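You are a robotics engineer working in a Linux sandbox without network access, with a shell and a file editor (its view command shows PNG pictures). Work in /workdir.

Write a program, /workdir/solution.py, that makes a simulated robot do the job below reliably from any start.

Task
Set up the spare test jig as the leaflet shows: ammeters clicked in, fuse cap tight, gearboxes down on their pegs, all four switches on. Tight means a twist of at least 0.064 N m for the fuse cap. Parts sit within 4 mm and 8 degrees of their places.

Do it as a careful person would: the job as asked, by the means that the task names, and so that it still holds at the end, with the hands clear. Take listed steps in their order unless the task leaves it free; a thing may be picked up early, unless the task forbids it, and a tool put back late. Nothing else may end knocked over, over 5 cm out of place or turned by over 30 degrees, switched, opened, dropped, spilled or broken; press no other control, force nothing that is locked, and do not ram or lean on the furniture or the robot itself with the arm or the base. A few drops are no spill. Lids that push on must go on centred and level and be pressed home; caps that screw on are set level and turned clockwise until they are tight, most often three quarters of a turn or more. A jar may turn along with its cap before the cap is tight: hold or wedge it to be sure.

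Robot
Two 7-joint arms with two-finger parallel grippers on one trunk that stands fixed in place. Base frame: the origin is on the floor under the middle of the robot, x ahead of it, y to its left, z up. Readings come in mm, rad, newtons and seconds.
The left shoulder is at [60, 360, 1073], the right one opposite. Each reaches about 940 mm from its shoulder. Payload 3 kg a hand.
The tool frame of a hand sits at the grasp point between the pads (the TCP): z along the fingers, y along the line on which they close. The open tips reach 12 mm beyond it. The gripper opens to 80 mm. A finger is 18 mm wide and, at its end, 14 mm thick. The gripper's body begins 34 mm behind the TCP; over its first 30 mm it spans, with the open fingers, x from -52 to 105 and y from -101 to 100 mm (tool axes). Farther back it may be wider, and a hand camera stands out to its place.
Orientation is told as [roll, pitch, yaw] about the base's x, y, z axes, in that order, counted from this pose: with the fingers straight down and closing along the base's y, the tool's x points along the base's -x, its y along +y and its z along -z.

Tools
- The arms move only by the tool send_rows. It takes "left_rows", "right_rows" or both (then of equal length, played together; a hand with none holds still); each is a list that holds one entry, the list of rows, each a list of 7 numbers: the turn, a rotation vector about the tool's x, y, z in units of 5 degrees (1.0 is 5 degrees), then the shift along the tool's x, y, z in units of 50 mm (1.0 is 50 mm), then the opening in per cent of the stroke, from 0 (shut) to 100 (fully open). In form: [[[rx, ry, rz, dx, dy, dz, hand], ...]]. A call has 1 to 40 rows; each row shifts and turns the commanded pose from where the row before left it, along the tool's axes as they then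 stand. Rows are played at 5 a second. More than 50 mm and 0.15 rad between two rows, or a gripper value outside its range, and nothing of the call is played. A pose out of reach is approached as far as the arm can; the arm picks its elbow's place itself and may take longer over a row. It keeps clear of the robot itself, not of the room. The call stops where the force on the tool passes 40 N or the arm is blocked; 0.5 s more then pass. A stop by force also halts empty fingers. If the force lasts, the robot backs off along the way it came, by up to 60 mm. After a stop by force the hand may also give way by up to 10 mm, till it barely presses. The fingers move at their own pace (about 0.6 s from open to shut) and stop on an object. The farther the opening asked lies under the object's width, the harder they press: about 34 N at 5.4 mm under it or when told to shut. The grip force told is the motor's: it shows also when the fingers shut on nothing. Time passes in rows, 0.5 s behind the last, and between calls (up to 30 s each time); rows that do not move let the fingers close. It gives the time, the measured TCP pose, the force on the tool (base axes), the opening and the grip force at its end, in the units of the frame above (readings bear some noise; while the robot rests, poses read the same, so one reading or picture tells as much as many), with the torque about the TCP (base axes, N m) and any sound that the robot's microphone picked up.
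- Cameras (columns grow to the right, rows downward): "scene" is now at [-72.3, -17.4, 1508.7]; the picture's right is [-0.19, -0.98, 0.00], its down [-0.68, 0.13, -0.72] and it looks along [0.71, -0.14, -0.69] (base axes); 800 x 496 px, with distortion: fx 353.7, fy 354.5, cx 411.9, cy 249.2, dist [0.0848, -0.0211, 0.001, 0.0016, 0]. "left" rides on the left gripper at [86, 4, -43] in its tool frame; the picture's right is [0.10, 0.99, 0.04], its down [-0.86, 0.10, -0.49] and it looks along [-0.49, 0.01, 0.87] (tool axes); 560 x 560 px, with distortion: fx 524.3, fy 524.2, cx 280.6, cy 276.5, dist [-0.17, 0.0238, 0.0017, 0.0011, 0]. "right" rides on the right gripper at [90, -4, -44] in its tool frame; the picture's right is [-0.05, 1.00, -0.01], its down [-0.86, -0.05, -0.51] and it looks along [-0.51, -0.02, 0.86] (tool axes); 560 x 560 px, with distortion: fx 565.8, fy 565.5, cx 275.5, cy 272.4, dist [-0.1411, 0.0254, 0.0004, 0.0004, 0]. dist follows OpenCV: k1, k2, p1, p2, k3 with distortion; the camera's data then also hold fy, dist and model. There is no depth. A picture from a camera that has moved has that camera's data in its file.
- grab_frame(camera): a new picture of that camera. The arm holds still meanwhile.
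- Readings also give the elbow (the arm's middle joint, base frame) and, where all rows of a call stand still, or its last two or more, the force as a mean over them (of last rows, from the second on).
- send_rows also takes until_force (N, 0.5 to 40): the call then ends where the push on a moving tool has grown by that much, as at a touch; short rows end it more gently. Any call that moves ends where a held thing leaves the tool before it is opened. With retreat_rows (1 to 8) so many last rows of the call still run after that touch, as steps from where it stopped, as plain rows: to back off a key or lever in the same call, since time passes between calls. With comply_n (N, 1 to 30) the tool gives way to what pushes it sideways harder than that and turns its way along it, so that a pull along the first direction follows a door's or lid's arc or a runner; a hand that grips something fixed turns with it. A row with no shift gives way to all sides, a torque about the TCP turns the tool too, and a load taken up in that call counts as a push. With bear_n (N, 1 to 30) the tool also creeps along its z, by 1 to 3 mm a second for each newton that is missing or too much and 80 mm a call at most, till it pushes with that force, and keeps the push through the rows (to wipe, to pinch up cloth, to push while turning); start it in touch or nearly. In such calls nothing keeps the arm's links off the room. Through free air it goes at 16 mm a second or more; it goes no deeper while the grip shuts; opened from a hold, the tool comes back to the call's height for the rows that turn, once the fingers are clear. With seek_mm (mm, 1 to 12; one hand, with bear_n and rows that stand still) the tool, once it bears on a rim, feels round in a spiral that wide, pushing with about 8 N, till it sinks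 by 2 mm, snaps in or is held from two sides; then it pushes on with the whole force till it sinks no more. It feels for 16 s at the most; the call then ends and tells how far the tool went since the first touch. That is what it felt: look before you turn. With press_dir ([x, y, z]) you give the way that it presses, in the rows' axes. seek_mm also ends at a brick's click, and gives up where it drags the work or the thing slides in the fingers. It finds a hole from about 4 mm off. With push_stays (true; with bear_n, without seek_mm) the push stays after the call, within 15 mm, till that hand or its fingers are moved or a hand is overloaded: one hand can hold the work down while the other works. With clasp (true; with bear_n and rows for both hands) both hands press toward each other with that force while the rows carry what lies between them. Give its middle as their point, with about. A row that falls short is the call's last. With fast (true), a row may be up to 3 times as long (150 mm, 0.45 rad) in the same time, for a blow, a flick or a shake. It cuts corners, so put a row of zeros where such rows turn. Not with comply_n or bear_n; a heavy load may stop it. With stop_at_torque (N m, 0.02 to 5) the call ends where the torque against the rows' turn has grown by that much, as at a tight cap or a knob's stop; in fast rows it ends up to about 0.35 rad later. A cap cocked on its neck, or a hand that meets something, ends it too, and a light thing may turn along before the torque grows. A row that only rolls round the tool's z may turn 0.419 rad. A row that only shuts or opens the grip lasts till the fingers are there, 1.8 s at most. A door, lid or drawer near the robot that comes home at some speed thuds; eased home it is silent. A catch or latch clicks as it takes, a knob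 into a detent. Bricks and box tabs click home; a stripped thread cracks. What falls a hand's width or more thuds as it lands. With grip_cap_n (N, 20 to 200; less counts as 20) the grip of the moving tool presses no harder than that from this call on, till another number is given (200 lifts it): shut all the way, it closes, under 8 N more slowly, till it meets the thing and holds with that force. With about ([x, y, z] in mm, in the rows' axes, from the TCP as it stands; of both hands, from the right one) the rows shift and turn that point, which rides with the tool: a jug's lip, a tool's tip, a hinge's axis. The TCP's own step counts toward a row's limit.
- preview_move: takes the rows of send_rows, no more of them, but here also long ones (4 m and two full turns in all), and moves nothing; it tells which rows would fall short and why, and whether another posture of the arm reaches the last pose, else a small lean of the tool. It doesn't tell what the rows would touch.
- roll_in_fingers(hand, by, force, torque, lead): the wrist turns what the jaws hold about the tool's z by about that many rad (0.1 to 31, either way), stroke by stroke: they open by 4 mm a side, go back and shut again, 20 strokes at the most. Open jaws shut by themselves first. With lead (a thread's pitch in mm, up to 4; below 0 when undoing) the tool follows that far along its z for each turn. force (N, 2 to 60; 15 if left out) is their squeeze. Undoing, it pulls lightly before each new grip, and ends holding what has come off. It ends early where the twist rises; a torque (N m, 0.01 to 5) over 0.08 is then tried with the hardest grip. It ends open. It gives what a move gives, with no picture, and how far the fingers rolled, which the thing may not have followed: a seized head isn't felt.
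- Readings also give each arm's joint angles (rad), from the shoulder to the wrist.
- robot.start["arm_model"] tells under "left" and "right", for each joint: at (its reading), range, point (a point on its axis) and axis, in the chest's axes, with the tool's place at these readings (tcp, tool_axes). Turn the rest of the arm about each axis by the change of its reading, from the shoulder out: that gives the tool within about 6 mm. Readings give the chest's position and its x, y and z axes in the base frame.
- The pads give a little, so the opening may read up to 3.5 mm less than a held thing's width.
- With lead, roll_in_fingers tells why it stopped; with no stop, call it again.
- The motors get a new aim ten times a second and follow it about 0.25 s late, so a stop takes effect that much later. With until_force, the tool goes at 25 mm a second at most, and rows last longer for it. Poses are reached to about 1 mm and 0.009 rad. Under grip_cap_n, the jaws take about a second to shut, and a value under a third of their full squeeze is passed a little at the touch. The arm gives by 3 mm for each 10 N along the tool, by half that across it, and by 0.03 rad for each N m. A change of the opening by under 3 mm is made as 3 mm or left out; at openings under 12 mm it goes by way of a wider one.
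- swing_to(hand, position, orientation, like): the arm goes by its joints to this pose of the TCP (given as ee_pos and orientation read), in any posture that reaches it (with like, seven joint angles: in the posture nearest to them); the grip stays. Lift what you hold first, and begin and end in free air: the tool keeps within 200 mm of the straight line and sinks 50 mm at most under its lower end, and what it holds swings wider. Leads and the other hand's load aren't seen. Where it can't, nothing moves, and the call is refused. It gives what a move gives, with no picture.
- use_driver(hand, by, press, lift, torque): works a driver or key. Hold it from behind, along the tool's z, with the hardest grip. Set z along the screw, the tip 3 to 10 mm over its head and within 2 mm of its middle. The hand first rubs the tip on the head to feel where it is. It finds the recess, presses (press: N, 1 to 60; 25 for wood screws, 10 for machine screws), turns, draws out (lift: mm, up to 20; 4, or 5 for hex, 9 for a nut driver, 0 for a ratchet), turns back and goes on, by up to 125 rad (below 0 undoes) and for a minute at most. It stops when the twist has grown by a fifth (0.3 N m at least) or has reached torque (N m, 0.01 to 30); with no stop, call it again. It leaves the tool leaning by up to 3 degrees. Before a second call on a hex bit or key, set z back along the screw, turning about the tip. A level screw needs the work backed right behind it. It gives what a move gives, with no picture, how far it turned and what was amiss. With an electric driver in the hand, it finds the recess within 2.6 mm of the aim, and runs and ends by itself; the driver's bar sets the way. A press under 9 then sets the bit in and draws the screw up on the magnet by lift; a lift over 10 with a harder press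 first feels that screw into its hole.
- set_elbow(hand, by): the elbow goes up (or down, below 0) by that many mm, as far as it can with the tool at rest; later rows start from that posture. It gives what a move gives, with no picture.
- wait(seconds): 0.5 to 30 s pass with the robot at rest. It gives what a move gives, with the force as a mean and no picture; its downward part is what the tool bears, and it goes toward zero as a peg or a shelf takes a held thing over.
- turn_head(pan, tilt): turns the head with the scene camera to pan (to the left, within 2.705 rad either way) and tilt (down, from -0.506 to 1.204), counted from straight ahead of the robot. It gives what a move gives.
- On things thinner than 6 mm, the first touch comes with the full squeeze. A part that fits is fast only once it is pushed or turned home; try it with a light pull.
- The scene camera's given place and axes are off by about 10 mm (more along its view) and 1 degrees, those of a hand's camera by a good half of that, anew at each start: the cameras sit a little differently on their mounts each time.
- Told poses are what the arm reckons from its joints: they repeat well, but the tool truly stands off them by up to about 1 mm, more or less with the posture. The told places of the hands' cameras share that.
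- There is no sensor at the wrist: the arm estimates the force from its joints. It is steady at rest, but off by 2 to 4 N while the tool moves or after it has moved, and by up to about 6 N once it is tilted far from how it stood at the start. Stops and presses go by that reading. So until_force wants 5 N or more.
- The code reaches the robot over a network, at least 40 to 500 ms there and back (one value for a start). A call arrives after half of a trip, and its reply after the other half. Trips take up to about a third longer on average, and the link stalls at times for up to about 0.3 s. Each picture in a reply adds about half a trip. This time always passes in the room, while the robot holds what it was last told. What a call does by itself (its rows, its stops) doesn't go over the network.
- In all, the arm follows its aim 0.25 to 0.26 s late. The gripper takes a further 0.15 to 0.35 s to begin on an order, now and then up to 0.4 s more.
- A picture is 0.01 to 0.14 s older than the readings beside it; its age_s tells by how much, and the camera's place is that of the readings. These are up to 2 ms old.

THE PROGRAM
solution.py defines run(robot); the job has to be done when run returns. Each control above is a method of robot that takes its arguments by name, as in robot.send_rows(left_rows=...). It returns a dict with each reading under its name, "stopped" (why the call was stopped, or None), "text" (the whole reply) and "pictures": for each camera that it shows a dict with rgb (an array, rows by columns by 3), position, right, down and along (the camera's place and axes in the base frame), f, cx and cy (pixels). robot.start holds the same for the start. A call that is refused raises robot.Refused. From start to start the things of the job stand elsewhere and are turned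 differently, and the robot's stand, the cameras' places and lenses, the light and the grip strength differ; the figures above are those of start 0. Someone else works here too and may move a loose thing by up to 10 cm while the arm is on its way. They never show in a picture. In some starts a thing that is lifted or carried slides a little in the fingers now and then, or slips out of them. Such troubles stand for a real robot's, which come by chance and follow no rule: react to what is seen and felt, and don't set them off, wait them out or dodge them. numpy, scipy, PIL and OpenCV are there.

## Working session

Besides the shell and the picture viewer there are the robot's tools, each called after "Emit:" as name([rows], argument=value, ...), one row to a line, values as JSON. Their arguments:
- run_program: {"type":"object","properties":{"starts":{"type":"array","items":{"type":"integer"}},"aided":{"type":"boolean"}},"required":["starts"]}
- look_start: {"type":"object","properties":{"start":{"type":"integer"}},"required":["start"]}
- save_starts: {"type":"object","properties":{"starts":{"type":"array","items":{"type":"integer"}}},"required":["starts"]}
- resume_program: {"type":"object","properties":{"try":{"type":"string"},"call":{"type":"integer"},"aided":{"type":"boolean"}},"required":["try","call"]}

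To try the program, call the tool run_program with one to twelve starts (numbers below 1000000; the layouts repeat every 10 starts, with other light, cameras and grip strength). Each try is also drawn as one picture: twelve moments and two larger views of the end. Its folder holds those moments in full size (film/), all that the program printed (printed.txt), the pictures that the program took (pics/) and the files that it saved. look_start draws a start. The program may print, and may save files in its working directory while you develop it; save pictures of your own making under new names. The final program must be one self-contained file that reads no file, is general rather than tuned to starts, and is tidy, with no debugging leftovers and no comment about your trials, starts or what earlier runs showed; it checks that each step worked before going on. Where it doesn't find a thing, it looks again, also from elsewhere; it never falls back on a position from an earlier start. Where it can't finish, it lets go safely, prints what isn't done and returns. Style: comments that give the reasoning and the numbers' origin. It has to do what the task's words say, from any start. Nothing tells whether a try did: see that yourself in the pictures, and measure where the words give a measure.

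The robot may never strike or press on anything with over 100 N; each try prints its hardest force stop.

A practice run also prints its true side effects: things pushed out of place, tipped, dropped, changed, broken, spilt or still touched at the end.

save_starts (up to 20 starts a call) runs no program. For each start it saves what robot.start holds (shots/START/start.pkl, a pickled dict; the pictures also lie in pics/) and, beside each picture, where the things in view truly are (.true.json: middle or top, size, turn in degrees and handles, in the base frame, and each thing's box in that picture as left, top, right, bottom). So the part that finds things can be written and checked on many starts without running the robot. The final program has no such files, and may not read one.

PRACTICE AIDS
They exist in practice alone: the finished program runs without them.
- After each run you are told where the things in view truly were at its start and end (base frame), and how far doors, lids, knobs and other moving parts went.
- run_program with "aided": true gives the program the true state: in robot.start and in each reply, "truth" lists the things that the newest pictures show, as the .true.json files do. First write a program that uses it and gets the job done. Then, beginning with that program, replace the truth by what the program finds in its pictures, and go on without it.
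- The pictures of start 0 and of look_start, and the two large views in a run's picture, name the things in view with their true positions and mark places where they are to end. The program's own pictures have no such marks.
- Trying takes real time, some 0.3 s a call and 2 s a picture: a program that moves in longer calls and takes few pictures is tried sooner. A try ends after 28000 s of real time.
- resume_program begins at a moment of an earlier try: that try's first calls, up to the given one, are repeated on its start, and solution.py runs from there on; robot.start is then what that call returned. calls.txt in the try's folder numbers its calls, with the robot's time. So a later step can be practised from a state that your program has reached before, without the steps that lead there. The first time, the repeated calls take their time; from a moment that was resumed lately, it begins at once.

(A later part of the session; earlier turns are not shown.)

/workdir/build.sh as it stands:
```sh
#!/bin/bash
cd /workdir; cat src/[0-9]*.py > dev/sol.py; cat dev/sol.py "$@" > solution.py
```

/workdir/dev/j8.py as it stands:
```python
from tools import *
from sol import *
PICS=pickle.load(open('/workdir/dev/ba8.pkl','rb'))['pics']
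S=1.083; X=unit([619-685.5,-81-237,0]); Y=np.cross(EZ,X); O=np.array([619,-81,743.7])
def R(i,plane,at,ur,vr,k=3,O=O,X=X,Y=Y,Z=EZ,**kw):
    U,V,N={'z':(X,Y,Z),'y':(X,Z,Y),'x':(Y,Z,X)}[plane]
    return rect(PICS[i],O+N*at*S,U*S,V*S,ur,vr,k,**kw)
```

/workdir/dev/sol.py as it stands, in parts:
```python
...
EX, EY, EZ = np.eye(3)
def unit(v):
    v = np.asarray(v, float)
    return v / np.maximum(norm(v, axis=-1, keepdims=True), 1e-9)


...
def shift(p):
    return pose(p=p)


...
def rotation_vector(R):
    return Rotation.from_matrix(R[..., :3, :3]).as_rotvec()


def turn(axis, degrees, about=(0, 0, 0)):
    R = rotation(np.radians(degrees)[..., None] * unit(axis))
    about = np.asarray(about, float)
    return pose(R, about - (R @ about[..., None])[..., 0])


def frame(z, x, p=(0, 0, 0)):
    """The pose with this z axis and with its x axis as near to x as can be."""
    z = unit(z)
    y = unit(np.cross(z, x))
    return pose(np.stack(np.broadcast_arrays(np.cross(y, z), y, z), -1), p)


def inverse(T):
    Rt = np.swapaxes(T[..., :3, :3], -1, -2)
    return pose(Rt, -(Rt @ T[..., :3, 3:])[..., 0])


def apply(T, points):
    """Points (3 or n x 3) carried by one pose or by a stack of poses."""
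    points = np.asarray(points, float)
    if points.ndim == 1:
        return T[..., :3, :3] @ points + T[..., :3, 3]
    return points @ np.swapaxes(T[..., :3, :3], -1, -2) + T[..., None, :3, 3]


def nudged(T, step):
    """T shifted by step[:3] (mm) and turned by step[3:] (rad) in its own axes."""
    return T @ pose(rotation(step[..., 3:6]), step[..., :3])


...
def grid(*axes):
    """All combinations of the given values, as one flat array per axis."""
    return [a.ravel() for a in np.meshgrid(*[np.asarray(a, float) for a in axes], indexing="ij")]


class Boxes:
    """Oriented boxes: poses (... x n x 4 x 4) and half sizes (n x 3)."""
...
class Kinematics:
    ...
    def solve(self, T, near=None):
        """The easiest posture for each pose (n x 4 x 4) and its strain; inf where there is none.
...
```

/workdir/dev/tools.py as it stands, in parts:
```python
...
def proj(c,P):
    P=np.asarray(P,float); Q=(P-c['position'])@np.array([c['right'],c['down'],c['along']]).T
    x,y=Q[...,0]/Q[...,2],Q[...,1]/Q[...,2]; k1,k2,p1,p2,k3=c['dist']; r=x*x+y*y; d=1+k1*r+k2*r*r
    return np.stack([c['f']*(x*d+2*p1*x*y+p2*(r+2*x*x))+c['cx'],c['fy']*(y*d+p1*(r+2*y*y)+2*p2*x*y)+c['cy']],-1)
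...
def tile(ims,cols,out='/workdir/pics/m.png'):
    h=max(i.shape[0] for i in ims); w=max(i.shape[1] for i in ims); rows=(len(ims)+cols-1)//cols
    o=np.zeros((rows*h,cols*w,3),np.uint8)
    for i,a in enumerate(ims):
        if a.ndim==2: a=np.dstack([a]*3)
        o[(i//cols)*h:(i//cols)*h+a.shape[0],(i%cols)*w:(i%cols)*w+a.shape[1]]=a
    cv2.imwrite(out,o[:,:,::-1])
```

View /workdir/pics/m.png

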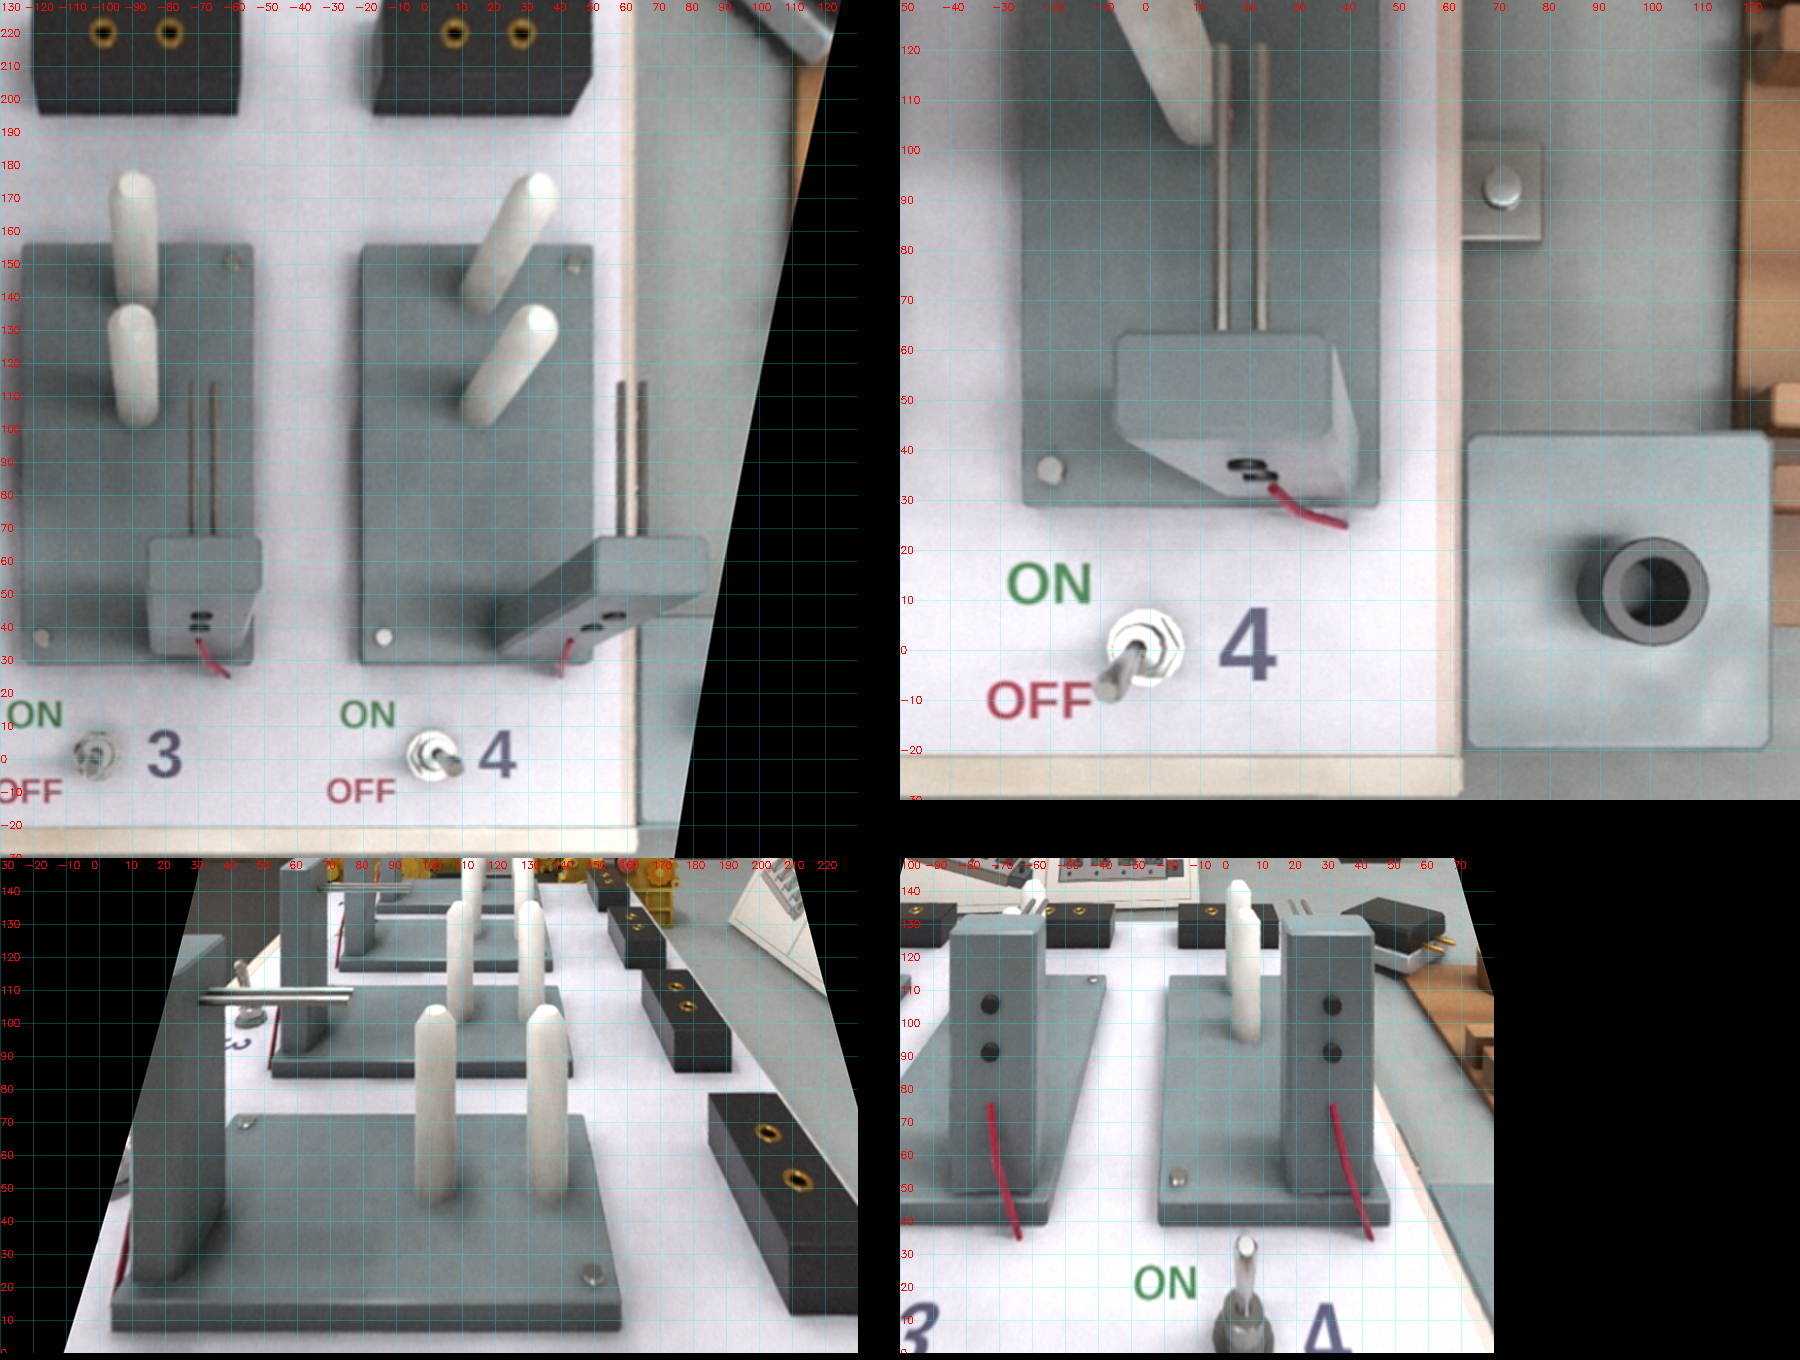

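```bash
cd /workdir && cat > src/30_vision.py <<'E'
# ---------------------------------------------------------------------------
# Seeing: pictures, shapes made of convex solids, and fitting the one to the other.
# ---------------------------------------------------------------------------

# How surfaces look: brightness, yellowness and redness, all counted from the bench top's colour.
LOOKS = {"bench": (1, 0, 0), "black": (0.3, 0, 0), "slate": (0.75, -0.05, -0.05), "bezel": (1.05, 0, 0),
         "steel": (0.9, 0, 0), "white": (1.4, 0, 0.03), "beige": (1.05, 0.08, 0.08), "brass": (0.9, 0.6, 0.25),
         "yellow": (0.95, 0.7, 0.15), "orange": (0.8, 0.7, 0.42), "pink": (0.85, 0.2, 0.42),
         "wood": (0.8, 0.35, 0.33)}
MATERIALS = list(LOOKS)
LOOK_TABLE = np.array(list(LOOKS.values()), np.float32)


def ramp(x, low, high):
    """-1 at `low`, +1 at `high`."""
    return np.clip(2 * (x - low) / (high - low) - 1, -1, 1)


def sample(image, uv, outside=0.0):
    """The image's values at pixel positions of any shape."""
    flat = np.asarray(uv, np.float32).reshape(-1, 2)
    padded = np.resize(flat, (len(flat) // 1024 + 1, 1024, 2))
    got = cv2.remap(image, padded, None, cv2.INTER_LINEAR, borderValue=(outside,) * 4)
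    return got.reshape((-1,) + image.shape[2:])[:len(flat)].reshape(np.shape(uv)[:-1] + image.shape[2:])


def told_pose(picture):
    return frame(picture["along"], picture["right"], picture["position"])


class Camera:
    """What is learnt about one camera: how far it truly sits from its told pose, and its colour cast."""

    def __init__(self):
        self.correction = np.eye(4)
        self.bench_rgb = np.array([140.0, 140, 140])


class View:
    """One picture, freed of distortion. `hiders` are boxes that may stand in the line of sight."""

    def __init__(self, picture, camera, hiders=Boxes()):
        self.camera, self.told, self.hiders = camera, told_pose(picture), hiders
        self.focal = np.array([picture["f"], picture.get("fy", picture["f"])])
        self.centre = np.array([picture["cx"], picture["cy"]]) + 16
        height, width = picture["rgb"].shape[:2]
        self.size = np.array([width, height]) + 32
        K = np.array([[self.focal[0], 0, picture["cx"]], [0, self.focal[1], picture["cy"]], [0, 0, 1]])
        wider = K.copy()
        wider[:2, 2] = self.centre
        source = cv2.initUndistortRectifyMap(K, np.array(picture.get("dist", np.zeros(5)), float), None, wider,
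                                             tuple(self.size.tolist()), cv2.CV_32FC2)[0]
        self.rgb = cv2.remap(np.ascontiguousarray(picture["rgb"], np.uint8), source, None, cv2.INTER_CUBIC,
                             borderMode=cv2.BORDER_REPLICATE)
        self.valid = ((source > 2) & (source < [width - 3, height - 3])).all(2).astype(np.uint8)
        self.balance(camera.bench_rgb)

    def balance(self, bench_rgb):
        """Turn the colours into brightness, yellowness and redness against the bench top."""
        r, g, b = cv2.split(cv2.GaussianBlur(self.rgb / np.float32(bench_rgb), (0, 0), 0.8))
        level = np.maximum(np.maximum(r, g), b) + 0.08
        self.look = cv2.merge([(r + 2 * g + b) / 4, ((r + g) / 2 - b) / level, (r - g) / level])

    @property
    def pose(self):
        return self.told @ self.camera.correction

    @property
    def eye(self):
        return self.pose[:3, 3]

    def project(self, points):
        T = self.pose
        q = (points - T[:3, 3]) @ T[:3, :3]
        return q[..., :2] / np.maximum(q[..., 2:], 0.5) * self.focal + self.centre

    def rays(self, uv):
        xy = (np.asarray(uv) - self.centre) / self.focal
        return unit(np.concatenate([xy, np.ones_like(xy[..., :1])], -1) @ self.pose[:3, :3].T)

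    def on_level(self, uv, z):
        rays = self.rays(uv)
        return self.eye + rays * (z - self.eye[2]) / np.minimum(rays[..., 2:], -0.02)

    def sees(self, points, hiders=Boxes()):
        """Which points lie in the picture with no box in front of them."""
        seen = sample(self.valid, self.project(points)) > 0
        boxes, eye = self.hiders + hiders, self.eye
        if not len(points) or not len(boxes.halves):
            return seen
        rays, to_boxes = points - eye, boxes.poses[:, :3, 3] - eye
        middle, distances, radii = unit(rays.mean(0)), norm(to_boxes, axis=1), norm(boxes.halves, axis=1)
        cone = np.arccos(np.clip(unit(rays) @ middle, -1, 1)).max()
        off_axis = np.arccos(np.clip(unit(to_boxes) @ middle, -1, 1))
        near = (distances < radii) | ((off_axis < cone + np.arcsin(np.minimum(radii / distances, 1)))
                                      & (distances - radii < norm(rays, axis=1).max()))
        for T, half in zip(boxes.poses[near], boxes.halves[near]):
            origin, steps = (eye - T[:3, 3]) @ T[:3, :3], rays @ T[:3, :3] + 1e-9
            a, b = (-half - origin) / steps, (half - origin) / steps
            enter, leave = np.minimum(a, b).max(1), np.maximum(a, b).min(1)
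            seen &= ~((enter < leave) & (enter < 1) & (enter > 0))
        return seen


def block(x0, x1, y0, y1, z0, z1, bevel=0.0):
    """Corners of a box with bevelled edges."""
    corners = np.stack(grid((x0, x1), (y0, y1), (z0, z1)), 1)
    inward = -np.sign(corners - corners.mean(0)) * bevel
    return np.concatenate([corners + inward * (1 - axis) for axis in np.eye(3)])


def round_bar(axis, centre, *rings, sides=14):
    """Corners of a turned solid along an axis; rings are (place on the axis, radius)."""
    angles = np.arange(sides) * 2 * np.pi / sides
    circle = np.stack([np.cos(angles), np.sin(angles)], 1)
    return np.concatenate([np.insert(centre + radius * circle, axis, place, 1) for place, radius in rings])


def slab(x0, x1, *outline):
    """Corners of an outline in the y-z plane, drawn out along x."""
    return np.array([(x, y, z) for x in (x0, x1) for y, z in outline], float)


class Shape:
    """A thing's look, as a list of (material, corners of a convex solid)."""

    def __init__(self, solids, scale, spacing):
        planes, edges, surface, self.first_plane = [], [], [], []
        self.solids = [(material, corners * scale) for material, corners in solids]
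        self.material = np.array([MATERIALS.index(material) for material, _ in solids])
        count = 0
        for number, (_, corners) in enumerate(self.solids):
            hull = ConvexHull(corners)
            _, first, face = np.unique(hull.equations.round(4) + 0.0, axis=0, return_index=True, return_inverse=True)
            face = face.ravel() + count
            self.first_plane.append(count)
            planes.append(hull.equations[first])
            count += len(first)
            i, k = np.nonzero(face[:, None] < face[hull.neighbors])
            edges.append(np.c_[corners[hull.simplices[i, (k + 1) % 3]], corners[hull.simplices[i, (k + 2) % 3]],
                               face[i], face[hull.neighbors[i, k]], np.full(len(i), number)])
            surface.append(np.c_[corners[hull.simplices].reshape(-1, 9), face, np.full(len(face), number)])
        self.planes, self.triangles, edges = np.concatenate(planes), np.concatenate(surface), np.concatenate(edges)
        # Points along every edge, each standing for a piece of its length.
        along = edges[:, 3:6] - edges[:, :3]
        pieces = np.ceil(norm(along, axis=1) / spacing).astype(int)
        which = np.repeat(np.arange(len(edges)), pieces)
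        share = (np.arange(len(which)) - (np.cumsum(pieces) - pieces)[which] + 0.5) / pieces[which]
        self.points = edges[which, :3] + share[:, None] * along[which]
        self.directions = unit(along[which])
        self.weights = norm(along[which], axis=1) / pieces[which] / spacing
        self.faces, self.solid = edges[which, 6:8].astype(int), edges[which, 8].astype(int)

    def cast(self, eye, points):
        """For rays from the eye through the points: where each enters each solid (1 = at the point)."""
        slope = np.float32(points - eye) @ np.float32(self.planes[:, :3].T)
        reach = np.float32(-(self.planes[:, :3] @ eye + self.planes[:, 3])) / (slope + np.float32(1e-9))
        enter = np.maximum.reduceat(np.where(slope < 0, reach, 0), self.first_plane, 1)
        leave = np.minimum.reduceat(np.where(slope < 0, np.inf, reach), self.first_plane, 1)
        return np.where(enter < leave, enter, np.inf)

    def outline(self, eye):
        """The edge points at which, seen from the eye, one material ends and another begins.

        Gives their numbers, their outward directions and the step in look from outside to inside.
        """
        facing = (self.planes[:, :3] @ eye + self.planes[:, 3] > 0)[self.faces]
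        index = np.nonzero(facing[:, 0] != facing[:, 1])[0]
        rays = self.points[index] - eye
        outward = unit(np.cross(rays, self.directions[index]))
        outward *= np.sign((outward * self.planes[self.faces[index], :3].sum(1)).sum(1))[:, None]
        hits = self.cast(eye, self.points[index] + 0.4 * outward)
        hits[np.arange(len(index)), self.solid[index]] = np.inf
        nearest = hits.min(1)
        inside = self.material[self.solid[index]]
        behind = np.where(np.isfinite(nearest), self.material[hits.argmin(1)], 0)
        keep = ((nearest - 1) * norm(rays, axis=1) > -1.5) & (inside != behind)
        return index[keep], outward[keep], (LOOK_TABLE[inside] - LOOK_TABLE[behind])[keep]

    def skin(self, area):
        """Points spread over the outer surface, about one to each `area`: place, normal, material."""
        corners = self.triangles[:, :9].reshape(-1, 3, 3)
        sizes = norm(np.cross(corners[:, 1] - corners[:, 0], corners[:, 2] - corners[:, 0]), axis=1) / 2
        which = np.searchsorted(np.cumsum(sizes), np.arange(area / 2, sizes.sum(), area))
        points = (np.random.default_rng(0).dirichlet([1, 1, 1], len(which))[:, :, None] * corners[which]).sum(1)
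        face, solid = self.triangles[which, 9:].astype(int).T
        normals = self.planes[face, :3]
        heights = (points + 0.05 * normals) @ self.planes[:, :3].T + self.planes[:, 3]
        free = np.maximum.reduceat(heights, self.first_plane, 1).min(1) > 0
        return points[free], normals[free], self.material[solid[free]]


class Edges:
    """A shape's outline at pose T, matched to the edges that a view shows within `reach` mm of it."""

    def __init__(self, shape, T, view, reach, hiders=Boxes()):
        self.view = view
        eye = apply(inverse(T), view.eye)
        index, outward, step = shape.outline(eye)
        seen = view.sees(apply(T, shape.points[index]), hiders)
        self.index, outward, step = index[seen], outward[seen], step[seen]
        self.points = shape.points[self.index]
        uv = view.project(apply(T, self.points))
        self.normals = unit(view.project(apply(T, self.points + 0.5 * outward)) - uv)
        self.mm_per_px = norm(self.points - eye, axis=1) / view.focal[0]
        limits = np.maximum(reach / self.mm_per_px, 2.5)
        widest = int(min(limits.max(initial=3), 45)) + 2
        offsets = np.arange(-widest, widest + 1)
        line = uv[:, None] + offsets[:, None] * self.normals[:, None]
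        sideways = 1.5 * self.normals[:, None, ::-1] * [1, -1]
        profile = sum(sample(view.look, line + k * sideways, np.nan) for k in (-1, 0, 1)) / 3
        fall = np.nan_to_num(profile[:, :-2] - profile[:, 2:]) / 2
        # Where the two sides differ clearly, only a step the right way round counts.
        clear = norm(step, axis=1) > 0.2
        strength = np.where(clear[:, None], (fall * unit(step)[:, None]).sum(2), norm(fall, axis=2))
        middle, offsets = strength[:, 1:-1], offsets[2:-2]
        peak = (middle >= strength[:, :-2]) & (middle > strength[:, 2:]) & (abs(offsets) <= limits[:, None])
        merit = np.where(peak, np.sqrt(np.clip(middle, 0, 0.15)) * np.exp(-0.6 * (offsets / limits[:, None]) ** 2), 0)
        best, rows = merit.argmax(1), np.arange(len(uv))
        before, top, after = (strength[rows, best + k] for k in range(3))
        self.offsets = offsets[best] + np.clip(0.5 * (after - before) / (2 * top - before - after + 1e-9), -0.5, 0.5)
        self.found = uv + self.offsets[:, None] * self.normals
        self.sure = np.where(merit[rows, best] > 0, np.clip((top - 0.012) / 0.025, 0, 1), 0)
        self.worth = shape.weights[self.index] * np.where(clear, 1, 0.4)

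    def misses(self, uv):
        """How far (mm) projected outline points lie from their edges."""
        return ((uv - self.found) * self.normals).sum(1) * self.mm_per_px


def agreement(matches, tolerance):
    """The share of the expected outline that lies on a real edge, and that outline's size."""
    worth = sum(m.worth.sum() for m in matches)
    hit = sum((m.worth * m.sure * (abs(m.offsets) < np.maximum(tolerance / m.mm_per_px, 1.2))).sum() for m in matches)
    return hit / max(worth, 1e-6), worth


def fit_pose(shape, T, views, reaches, hiders=Boxes(), prior=None):
    """Pull a pose onto the edges in the views, in rounds of shrinking reach (mm).

    prior is (pose, 6 x 6 weights on the step away from it). Gives the pose and the last matches.
    """
    matches = []
    for reach in reaches:
        matches = [Edges(shape, T, view, reach, hiders) for view in views]
        for _ in range(3):
            normal, pull = np.diag([0.05] * 3 + [30.0] * 3), np.zeros(6)
            for m in matches:
                to_camera = inverse(m.view.pose) @ T
                q = apply(to_camera, m.points)
                misses = m.misses(m.view.project(apply(T, m.points)))
                n = m.normals * m.view.focal / q[:, 2:] * m.mm_per_px[:, None]
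                slope = np.c_[n, -(n * q[:, :2]).sum(1) / q[:, 2]] @ to_camera[:3, :3]
                J = np.c_[slope, np.cross(m.points, slope)]
                weight = m.worth * m.sure / (1 + (misses / (0.3 * reach)) ** 2)
                normal += J.T @ (J * weight[:, None])
                pull -= J.T @ (weight * misses)
            if prior:
                away = inverse(prior[0]) @ T
                normal += prior[1]
                pull -= prior[1] @ np.r_[away[:3, 3], rotation_vector(away)]
            T = nudged(T, np.linalg.solve(normal, pull))
    return T, matches


E
./build.sh; cat > dev/fitp.py <<'E'
from tools import *
from sol import *
PICS=pickle.load(open('/workdir/dev/ba8.pkl','rb'))['pics']
CR,CL=Camera(),Camera(); CR.bench_rgb=np.median(PICS[13]['rgb'][50:150,100:300].reshape(-1,3),0); CL.bench_rgb=np.array([112,114,114.])
def V(i): return View(PICS[i],CR if i<32 else CL)
def draw(v,items,k=2,crop=None,ms=None):
    im=cv2.resize(v.rgb,None,fx=k,fy=k,interpolation=cv2.INTER_CUBIC); im=(255*(im/255.)**0.8).astype(np.uint8)
    for shape,T in items:
        idx,_,_=shape.outline(apply(inverse(T),v.eye))
        for p in v.project(apply(T,shape.points[idx])):
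            if abs(p).max()<2000: cv2.circle(im,tuple(np.round(((p+.5)*k-.5)*16).astype(int)),14,(255,0,255),-1,cv2.LINE_AA,4)
    if crop is not None:
        c=((v.project(crop[0])+.5)*k).astype(int); r=crop[1]
        im=cv2.getRectSubPix(im,(2*r,2*r),(float(c[0]),float(c[1])))
    return im[::-1,::-1].copy()
def fit_params(build,P,groups,scale,reaches,spacing=3,fixed=(),posefree=np.ones(6),sig=3.0):
    """groups: list of [T, views]; fits named params and poses."""
    names=[n for n in P if n not in fixed]
    for reach in reaches:
        sol=build(P); sh=Shape(sol,scale,spacing)
        # derivative of sample points wrt params through nearest vertices on edge
        dP=np.zeros((len(names),len(sh.points),3))
        ia=np.zeros((len(sh.points),2),int); w=np.zeros(len(sh.points))
        for s,(m,c) in enumerate(sh.solids):
            I=np.nonzero(sh.solid==s)[0]; d=c[None]-sh.points[I,None]; t=(d*sh.directions[I,None]).sum(2); on=norm(d-t[...,None]*sh.directions[I,None],axis=2)<1e-4
            a=np.where(on,t,np.inf).argmin(1); b=np.where(on,t,-np.inf).argmax(1); ta,tb=t[np.arange(len(I)),a],t[np.arange(len(I)),b]
            off=sum(len(x[1]) for x in sh.solids[:s]); ia[I]=np.c_[a,b]+off; w[I]=-ta/(tb-ta)
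        base=np.concatenate([c for _,c in sol])
        for k,n in enumerate(names):
            d=(np.concatenate([c for _,c in build({**P,n:P[n]+0.01})])-base)/0.01*scale
            dP[k]=d[ia[:,0]]*(1-w[:,None])+d[ia[:,1]]*w[:,None]
        Js=[];rs=[];ws=[];allm=[]
        for g,(T,views) in enumerate(groups):
            for v in views:
                m=Edges(sh,T,v,reach); allm.append(m); tc=inverse(v.pose)@T; q=apply(tc,m.points); n=m.normals*v.focal/q[:,2:]*m.mm_per_px[:,None]
                sl=np.c_[n,-(n*q[:,:2]).sum(1)/q[:,2]]@tc[:3,:3]; J=np.zeros((len(q),len(names)+6*len(groups)))
                J[:,:len(names)]=(dP[:,m.index]*sl).sum(2).T; J[:,len(names)+6*g:len(names)+6*g+6]=np.c_[sl,np.cross(m.points,sl)]*posefree
                Js.append(J); rs.append(m.misses(v.project(apply(T,m.points)))); ws.append(m.worth*m.sure)
        J=np.concatenate(Js);r=np.concatenate(rs);w0=np.concatenate(ws); x=np.zeros(J.shape[1])
        for _ in range(5):
            w=w0/(1+((r+J@x)/(0.3*reach))**2); H=J.T@(J*w[:,None])+np.eye(len(x))*sig; x=-np.linalg.solve(H,J.T@(w*r))
        for k,n in enumerate(names): P[n]+=x[k]
        for g,G in enumerate(groups): G[0]=nudged(G[0],x[len(names)+6*g:][:6])
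    print('agreement',agreement(allm,0.5)); print({k:round(float(v),2) for k,v in P.items()})
    return Shape(build(P),scale,spacing)
E
cat > dev/fitjig.py <<'E'
from fitp import *
from j8 import S,X,Y,O
from types import SimpleNamespace as NS
P=dict(bx0=-200,bx1=200,by0=-28,by1=226,bz=43,sx=195,sy0=-21,sy1=221,px0=-34,px1=34.5,py0=29,py1=152,pz=49,gx=0,gy0=103,gy1=135,gr=6,gz=96,gt=102,gtr=3,ox0=6,ox1=31,oy0=32,oy1=45,oz=128,
 kx0=-30,kx1=30,ky0=194,ky1=218,kz=60,rx=9.5,ry=207,rr=4,rh=2.2,fx0=202,fx1=262,fy0=-19,fy1=43,fz=42,nx=232,ny=12,nr=8.5,nz=68,wx0=15,wx1=20,wz=119,wy=82,pitch=100)
def build(P):
    p=NS(**P); s=[('beige',block(p.bx0,p.bx1,p.by0,p.by1,0,p.bz-.2,2)),('white',block(-p.sx,p.sx,p.sy0,p.sy1,p.bz-.2,p.bz)),('slate',block(p.fx0,p.fx1,p.fy0,p.fy1,0,p.fz,2)),('black',round_bar(2,(p.nx,p.ny),(p.fz,p.nr),(p.nz,p.nr)))]
    for x in (np.arange(4)-1.5)*p.pitch:
        s+=[('slate',block(x+p.px0,x+p.px1,p.py0,p.py1,p.bz,p.pz,1)),('slate',block(x+p.ox0,x+p.ox1,p.oy0,p.oy1,p.pz,p.oz,1.5)),('black',block(x+p.kx0,x+p.kx1,p.ky0,p.ky1,p.bz,p.kz))]
        s+=[('white',round_bar(2,(x+p.gx,y),(p.pz,p.gr),(p.gz,p.gr),(p.gt,p.gtr))) for y in(p.gy0,p.gy1)]
        s+=[('steel',round_bar(1,(x+w,p.wz),(p.oy1,1),(p.wy,1),sides=6)) for w in(p.wx0,p.wx1)]
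        for d in(-p.rx,p.rx): s+=[('brass',round_bar(2,(x+d,p.ry),(p.kz,p.rr),(p.kz+.2,p.rr))),('black',round_bar(2,(x+d,p.ry),(p.kz+.2,p.rh),(p.kz+.3,p.rh)))]
    return s
T=frame(EZ,X,O-138*S*X); views=[V(i) for i in list(range(10))+list(range(32,40))]
G=[[T,views]]
sh=fit_params(build,P,G,S,[4,4,3,3,2,2,1.2,1.2,1],spacing=4,posefree=np.array([1,0,0,0,0,1]))
print(G[0][0]); pickle.dump(G[0][0],open('jig8.pkl','wb'))
tile([draw(views[i],[(sh,G[0][0])],1.4) for i in(1,7)],2)
E
cd dev; time python3 fitjig.py
```

```text
agreement (np.float64(0.7643699299841259), np.float64(14156.609576959461))
{'bx0': -200.3, 'bx1': 200.35, 'by0': -29.12, 'by1': 223.85, 'bz': 44.87, 'sx': 195.1, 'sy0': -20.54, 'sy1': 218.43, 'px0': -34.62, 'px1': 34.05, 'py0': 27.41, 'py1': 150.67, 'pz': 52.79, 'gx': 0.14, 'gy0': 101.89, 'gy1': 134.92, 'gr': 6.09, 'gz': 101.34, 'gt': 105.35, 'gtr': 3.46, 'ox0': 4.2, 'ox1': 29.78, 'oy0': 29.29, 'oy1': 42.44, 'oz': 128.06, 'kx0': -29.66, 'kx1': 29.94, 'ky0': 192.57, 'ky1': 216.31, 'kz': 62.37, 'rx': 9.5, 'ry': 204.4, 'rr': 4.24, 'rh': 1.36, 'fx0': 199.16, 'fx1': 261.89, 'fy0': -20.92, 'fy1': 43.38, 'fz': 45.04, 'nx': 231.78, 'ny': 10.96, 'nr': 9.46, 'nz': 69.23, 'wx0': 14.85, 'wx1': 19.78, 'wz': 118.05, 'wy': 81.31, 'pitch': 100.06}
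[[ -0.2    0.98   0.   649.53]
 [ -0.98  -0.2    0.    65.01]
 [  0.     0.     1.   743.7 ]
 [  0.     0.     0.     1.  ]]
real	0m9.932s
user	0m16.546s
sys	0m0.988s
```

View /workdir/pics/m.png

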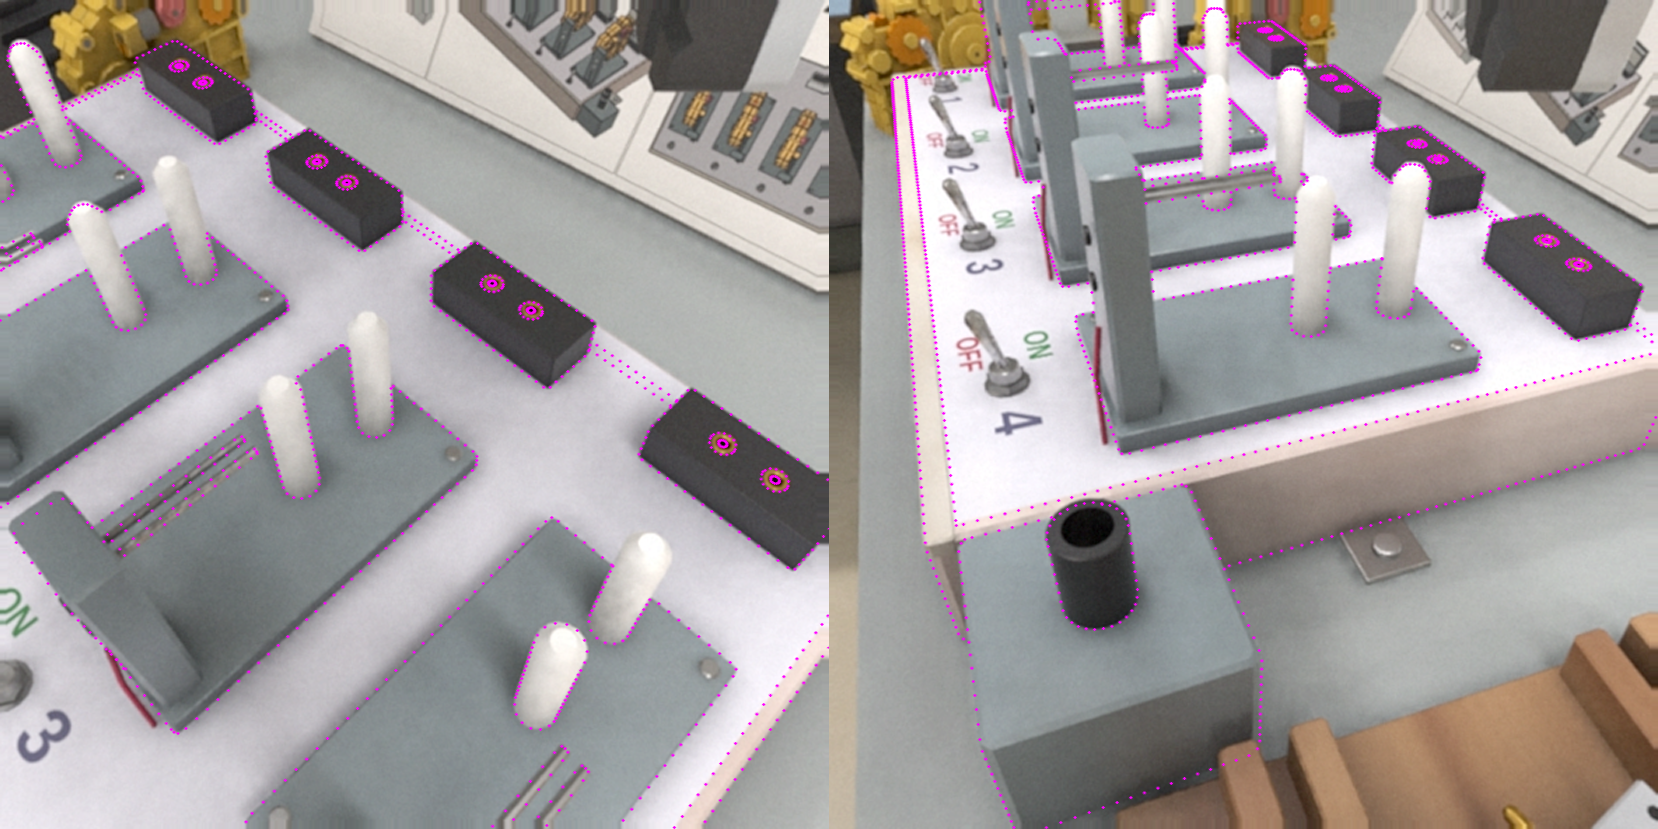

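```bash
cd /workdir/dev && sed -i 's/by1=226/by1=234/; s/sy1=221/sy1=226/; s/bz=43/bz=45/' fitjig.py && python3 fitjig.py | head -2 | cut -c1-200; python3 - <<'E'
from j8 import *
def F(c,yaw,z):
    a=np.radians(yaw); X=np.array([np.cos(a),np.sin(a),0]); return dict(O=np.array([c[0],c[1],z]),X=X,Y=np.cross(EZ,X))
g=F((790,478),-85,743.7)
a=R(43,'x',8,(-60,60),(-10,100),6.5,**g)
b=R(44,'x',-16,(-60,60),(-10,100),6.5,**g)
c=R(40,'z',65,(-30,30),(-60,60),5.9,**g)
A=F((678,-466),76,743.7)
d=R(10,'z',27,(-45,45),(-50,50),5,**A)
e=R(14,'y',0,(-80,45),(-30,70),5,**{**A,'X':-A['Y'],'Y':A['X']})
f=R(15,'z',45,(-45,45),(-50,50),5,gamma=1.3,**F((664,-316),-173,743.7))
top=np.hstack([x[:708] for x in(a,b,c)]); bot=np.hstack([d,e,f, R(31,'x',0,(-20,20),(-10,45),9.1,**F((626,-444),76,743.7))[:500]])
tile([top,bot],1); im=cv2.imread('/workdir/pics/m.png'); cv2.imwrite('/workdir/pics/m.png',im[:1208])
E
```

```text
agreement (np.float64(0.7660425456896401), np.float64(14643.91376229614))
{'bx0': -200.31, 'bx1': 200.35, 'by0': -29.12, 'by1': 231.21, 'bz': 44.85, 'sx': 195.1, 'sy0': -20.54, 'sy1': 230.31, 'px0': -34.62, 'px1': 34.04, 'py0': 27.41, 'py1': 150.67, 'pz': 52.79, 'gx': 0.13,
```

View /workdir/pics/m.png

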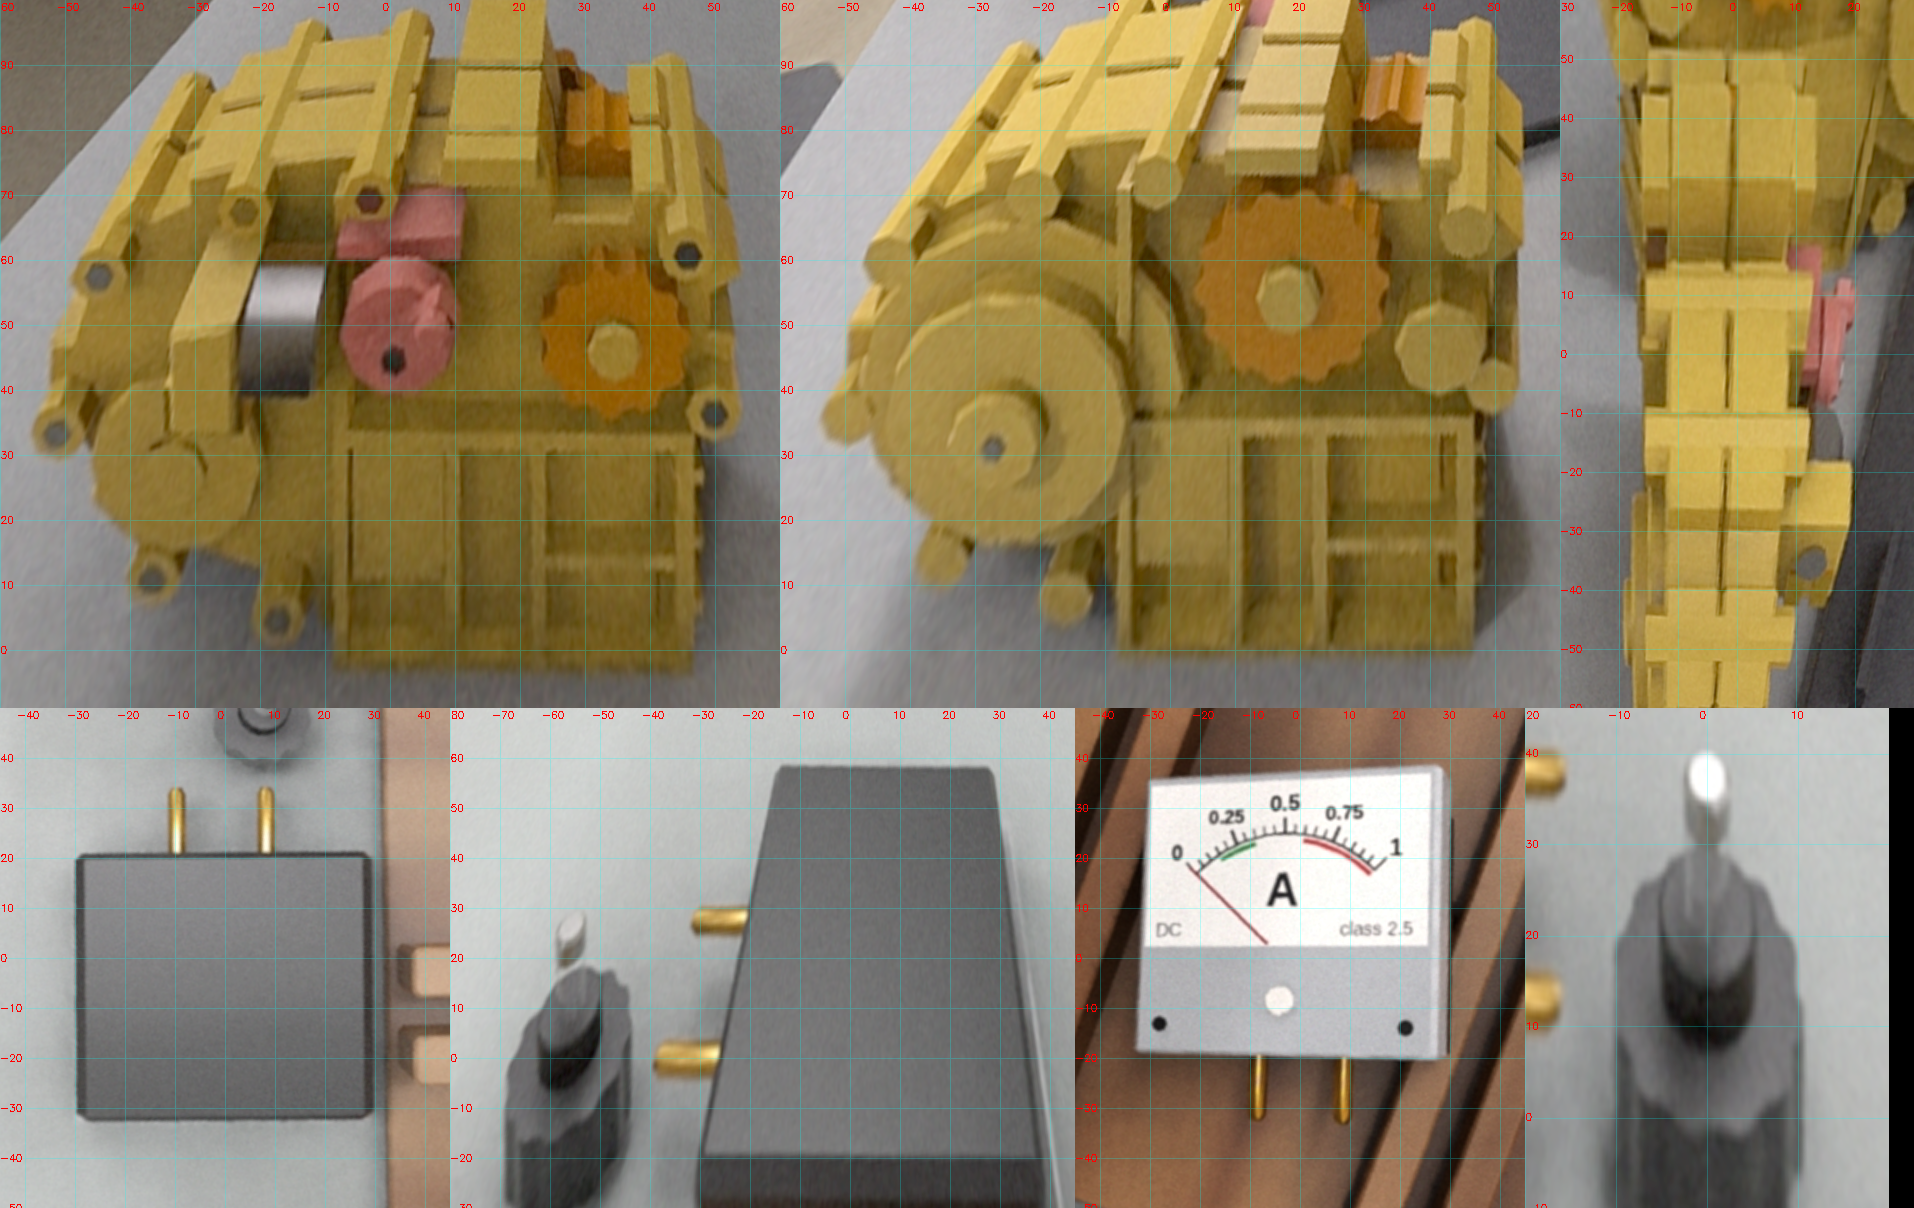

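```bash
cd /workdir/dev && cat > fitparts.py <<'E'
from fitp import *
from types import SimpleNamespace as NS
S=1.083
def yawp(x,y,z,a): return shift([x,y,z])@turn(EZ,a)
PA=dict(bx=30,bz0=1.5,bz1=55,by0=-6,by1=11,bb=1.5,fx=32,fz1=57,fy0=-17,fb=1,pz=-14,pr=2,px=9.5,dx=29,dz0=22,dz1=55)
def amm(P):
    p=NS(**P); return [('black',block(-p.bx,p.bx,p.by0-1,p.by1,p.bz0,p.bz1,p.bb)),('bezel',block(-p.fx,p.fx,p.fy0,p.by0,0,p.fz1,p.fb)),('white',block(-p.dx,p.dx,p.fy0-.1,p.fy0,p.dz0,p.dz1))]+[('brass',round_bar(2,(x,0),(p.bz0,p.pr),(p.pz+1.5,p.pr),(p.pz,p.pr*.55),sides=8)) for x in(-p.px,p.px)]
cen=shift([0,3,-21.5])
G=[[yawp(678,-466,758.7,76)@turn(EX,90)@cen,[V(i) for i in(10,11,12,13,14,26,27,28,29,30,31)]],[yawp(791,-399,765,129)@turn(EX,90)@cen,[V(i) for i in(21,22,23,24,25)]],[yawp(664,-316,777,-173)@turn(EX,-95)@cen,[V(i) for i in(15,16,17,18,19,20)]]]
sh=Shape(amm(PA),S,2)
best=max((fit_pose(sh,G[2][0]@turn(EZ,a),G[2][1],[8,6,4,3,2,1.5]) for a in(-20,20)),key=lambda r:agreement(r[1],1)[0]); G[2][0]=best[0]
sa=fit_params(amm,PA,G,S,[3,3,2,2,1.2,1,1,.8],spacing=1.5,sig=1)
ims=[draw(G[1][1][3],[(sa,G[1][0])],2,(apply(G[1][0],[0,0,20]),240)),draw(G[2][1][5],[(sa,G[2][0])],2,(apply(G[2][0],[0,0,20]),240))]
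for g in G: print(apply(g[0],[0,(PA['fy0']+PA['by1'])/2*S,(PA['fz1']+PA['pz'])/2*S]))
PC=dict(kr=10.2,kz=15,sr=5.3,sz=-8,fr=2.5,fz=-22)
def cap(P):
    p=NS(**P); return [('black',round_bar(2,(0,0),(0,p.kr),(p.kz,p.kr))),('black',round_bar(2,(0,0),(p.sz,p.sr),(0,p.sr))),('steel',round_bar(2,(0,0),(p.fz,p.fr),(p.sz,p.fr),sides=8))]
G=[[yawp(626,-444,743.7+16.2,0)@turn(EX,180),[V(i) for i in(10,11,12,13,14,26,27,28,29,30,31)]]]
sc=fit_params(cap,PC,G,S,[3,2,2,1.2,1,1,.8],spacing=1.5,sig=1); print(G[0][0][:3,3])
ims.append(draw(G[0][1][8],[(sc,G[0][0])],4,(G[0][0][:3,3],240)))
PG=dict(fx=13,fy0=-8,fy1=47,fz=33,hx=10,tx=14,ty0=9,ty1=25,tz=78,ux=13,uy0=37,uy1=42,uz=76,lx=13,lr=4.2,wy=-27,wz=36,wr=21,wx=-13,w2r=18,w2x=-16,ay=19,az=54,ar=14.5,ax=-14,by=35,bz=50,br=12,bx=13,py=1,pz=56,pr=9,px0=15,px1=20,qx=15,qy0=-7,qy1=11,qz0=62,qz1=68,mx=22,my0=-32,my1=-22,mz0=44,mz1=62,sx=13,sz=55,sr=7.5,sy=-11)
for i,(y,z) in enumerate([(-8,8),(-25,10),(-42,17),(-50,33),(-50,46),(-42,58),(-28,67),(-3,69),(40,66),(52,56),(52,36)]): PG[f'h{i}y']=y;PG[f'h{i}z']=z
for i,(y,z) in enumerate([(-51,35),(-44,59),(-22,69),(-3,71),(46,63),(50,38),(-36,12),(-16,6)]): PG[f'l{i}y']=y;PG[f'l{i}z']=z
def gear(P):
    p=NS(**P)
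    return [('yellow',block(-p.fx,p.fx,p.fy0,p.fy1,0,p.fz)),('yellow',slab(-p.hx,p.hx,*[(P[f'h{i}y'],P[f'h{i}z']) for i in range(11)])),('yellow',block(-p.tx,p.tx,p.ty0,p.ty1,66,p.tz)),('yellow',block(-p.ux,p.ux,p.uy0,p.uy1,62,p.uz)),
     ('yellow',round_bar(0,(p.wy,p.wz),(0,p.wr),(p.wx,p.wr),(p.w2x,p.w2r))),('yellow',block(8,p.mx,p.my0,p.my1,p.mz0,p.mz1)),('steel',round_bar(1,(p.sx,p.sz),(p.my1,p.sr),(p.sy,p.sr),sides=10)),
     ('orange',round_bar(0,(p.ay,p.az),(p.ax,p.ar),(-p.hx,p.ar))),('orange',round_bar(0,(p.by,p.bz),(p.hx,p.br),(p.bx,p.br))),('pink',round_bar(0,(p.py,p.pz),(p.px0,p.pr),(p.px1,p.pr),sides=10)),('pink',block(p.hx,p.qx,p.qy0,p.qy1,p.qz0,p.qz1))]+[('yellow',round_bar(0,(P[f'l{i}y'],P[f'l{i}z']),(-p.lx,p.lr),(p.lx,p.lr),sides=8)) for i in range(8)]
if __name__=='__main__':
  G=[[yawp(790,478,743.7,-85)@shift([-2,0,0]),[V(i) for i in range(40,45)]],[yawp(700,333,743.7,105)@shift([-2,0,0]),[V(i) for i in list(range(45,51))+[37]]]]
  sg=fit_params(gear,PG,G,S,[4,4,3,3,2,2,1.5,1.2,1,1],spacing=2,sig=1,posefree=np.array([1,1,0,0,0,1]))
  for g in G: print(g[0][:3,3])
  ims+=[draw(G[0][1][k],[(sg,G[0][0])],1.4,(apply(G[0][0],[0,0,40]),240)) for k in(3,4,0)]
  tile(ims,3)
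E
python3 fitparts.py
```

```text
agreement (np.float64(0.8412777954102942), np.float64(6370.58642833956))
{'bx': 29.72, 'bz0': 0.26, 'bz1': 54.48, 'by0': -1.53, 'by1': 13.44, 'bb': 1.88, 'fx': 32.03, 'fz1': 58.24, 'fy0': -14.56, 'fb': 1.4, 'pz': -13.68, 'pr': 1.98, 'px': 9.52, 'dx': 30.19, 'dz0': 22.15, 'dz1': 56.27}
[ 678.56 -466.5   758.57]
[ 791.55 -399.14  765.24]
[ 664.83 -317.29  777.32]
agreement (np.float64(0.8290202544144518), np.float64(988.8234610966108))
{'kr': 10.35, 'kz': 14.68, 'sr': 5.41, 'sz': -7.85, 'fr': 2.4, 'fz': -22.31}
[ 626.01 -444.01  759.76]
agreement (np.float64(0.6745109797327249), np.float64(3873.0182168380447))
{'fx': 13.08, 'fy0': -8.26, 'fy1': 46.59, 'fz': 35.07, 'hx': 9.71, 'tx': 13.21, 'ty0': 8.27, 'ty1': 23.03, 'tz': 78.04, 'ux': 8.6, 'uy0': 37.51, 'uy1': 44.78, 'uz': 70.5, 'lx': 13.08, 'lr': 4.29, 'wy': -23.46, 'wz': 39.1, 'wr': 24.71, 'wx': -12.72, 'w2r': 18.17, 'w2x': -15.86, 'ay': 18.5, 'az': 55.63, 'ar': 15.01, 'ax': -13.21, 'by': 36.02, 'bz': 48.69, 'br': 12.66, 'bx': 13.08, 'py': 3.48, 'pz': 60.07, 'pr': 8.46, 'px0': 16.38, 'px1': 19.42, 'qx': 16.01, 'qy0': -6.51, 'qy1': 11.47, 'qz0': 66.11, 'qz1': 69.65, 'mx': 22.64, 'my0': -27.93, 'my1': -18.13, 'mz0': 48.11, 'mz1': 64.46, 'sx': 17.29, 'sz': 58.72, 'sr': 5.39, 'sy': -8.05, 'h0y': -8.39, 'h0z': 4.77, 'h1y': -24.59, 'h1z': 10.66, 'h2y': -45.31, 'h2z': 15.48, 'h3y': -53.23, 'h3z': 32.19, 'h4y': -54.38, 'h4z': 45.25, 'h5y': -43.52, 'h5z': 58.23, 'h6y': -29.51, 'h6z': 71.63, 'h7y': -9.92, 'h7z': 74.32, 'h8y': 40.34, 'h8z': 61.99, 'h9y': 54.25, 'h9z': 57.36, 'h10y': 50.1, 'h10z': 35.67, 'l0y': -50.03, 'l0z': 35.68, 'l1y': -43.51, 'l1z': 60.06, 'l2y': -21.34, 'l2z': 70.0, 'l3y': -2.53, 'l3z': 72.06, 'l4y': 45.64, 'l4z': 63.72, 'l5y': 49.45, 'l5z': 39.62, 'l6y': -35.51, 'l6z': 13.13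, 'l7y': -16.56, 'l7z': 7.69}
[789.74 481.31 743.7 ]
[700.85 330.77 743.7 ]
```

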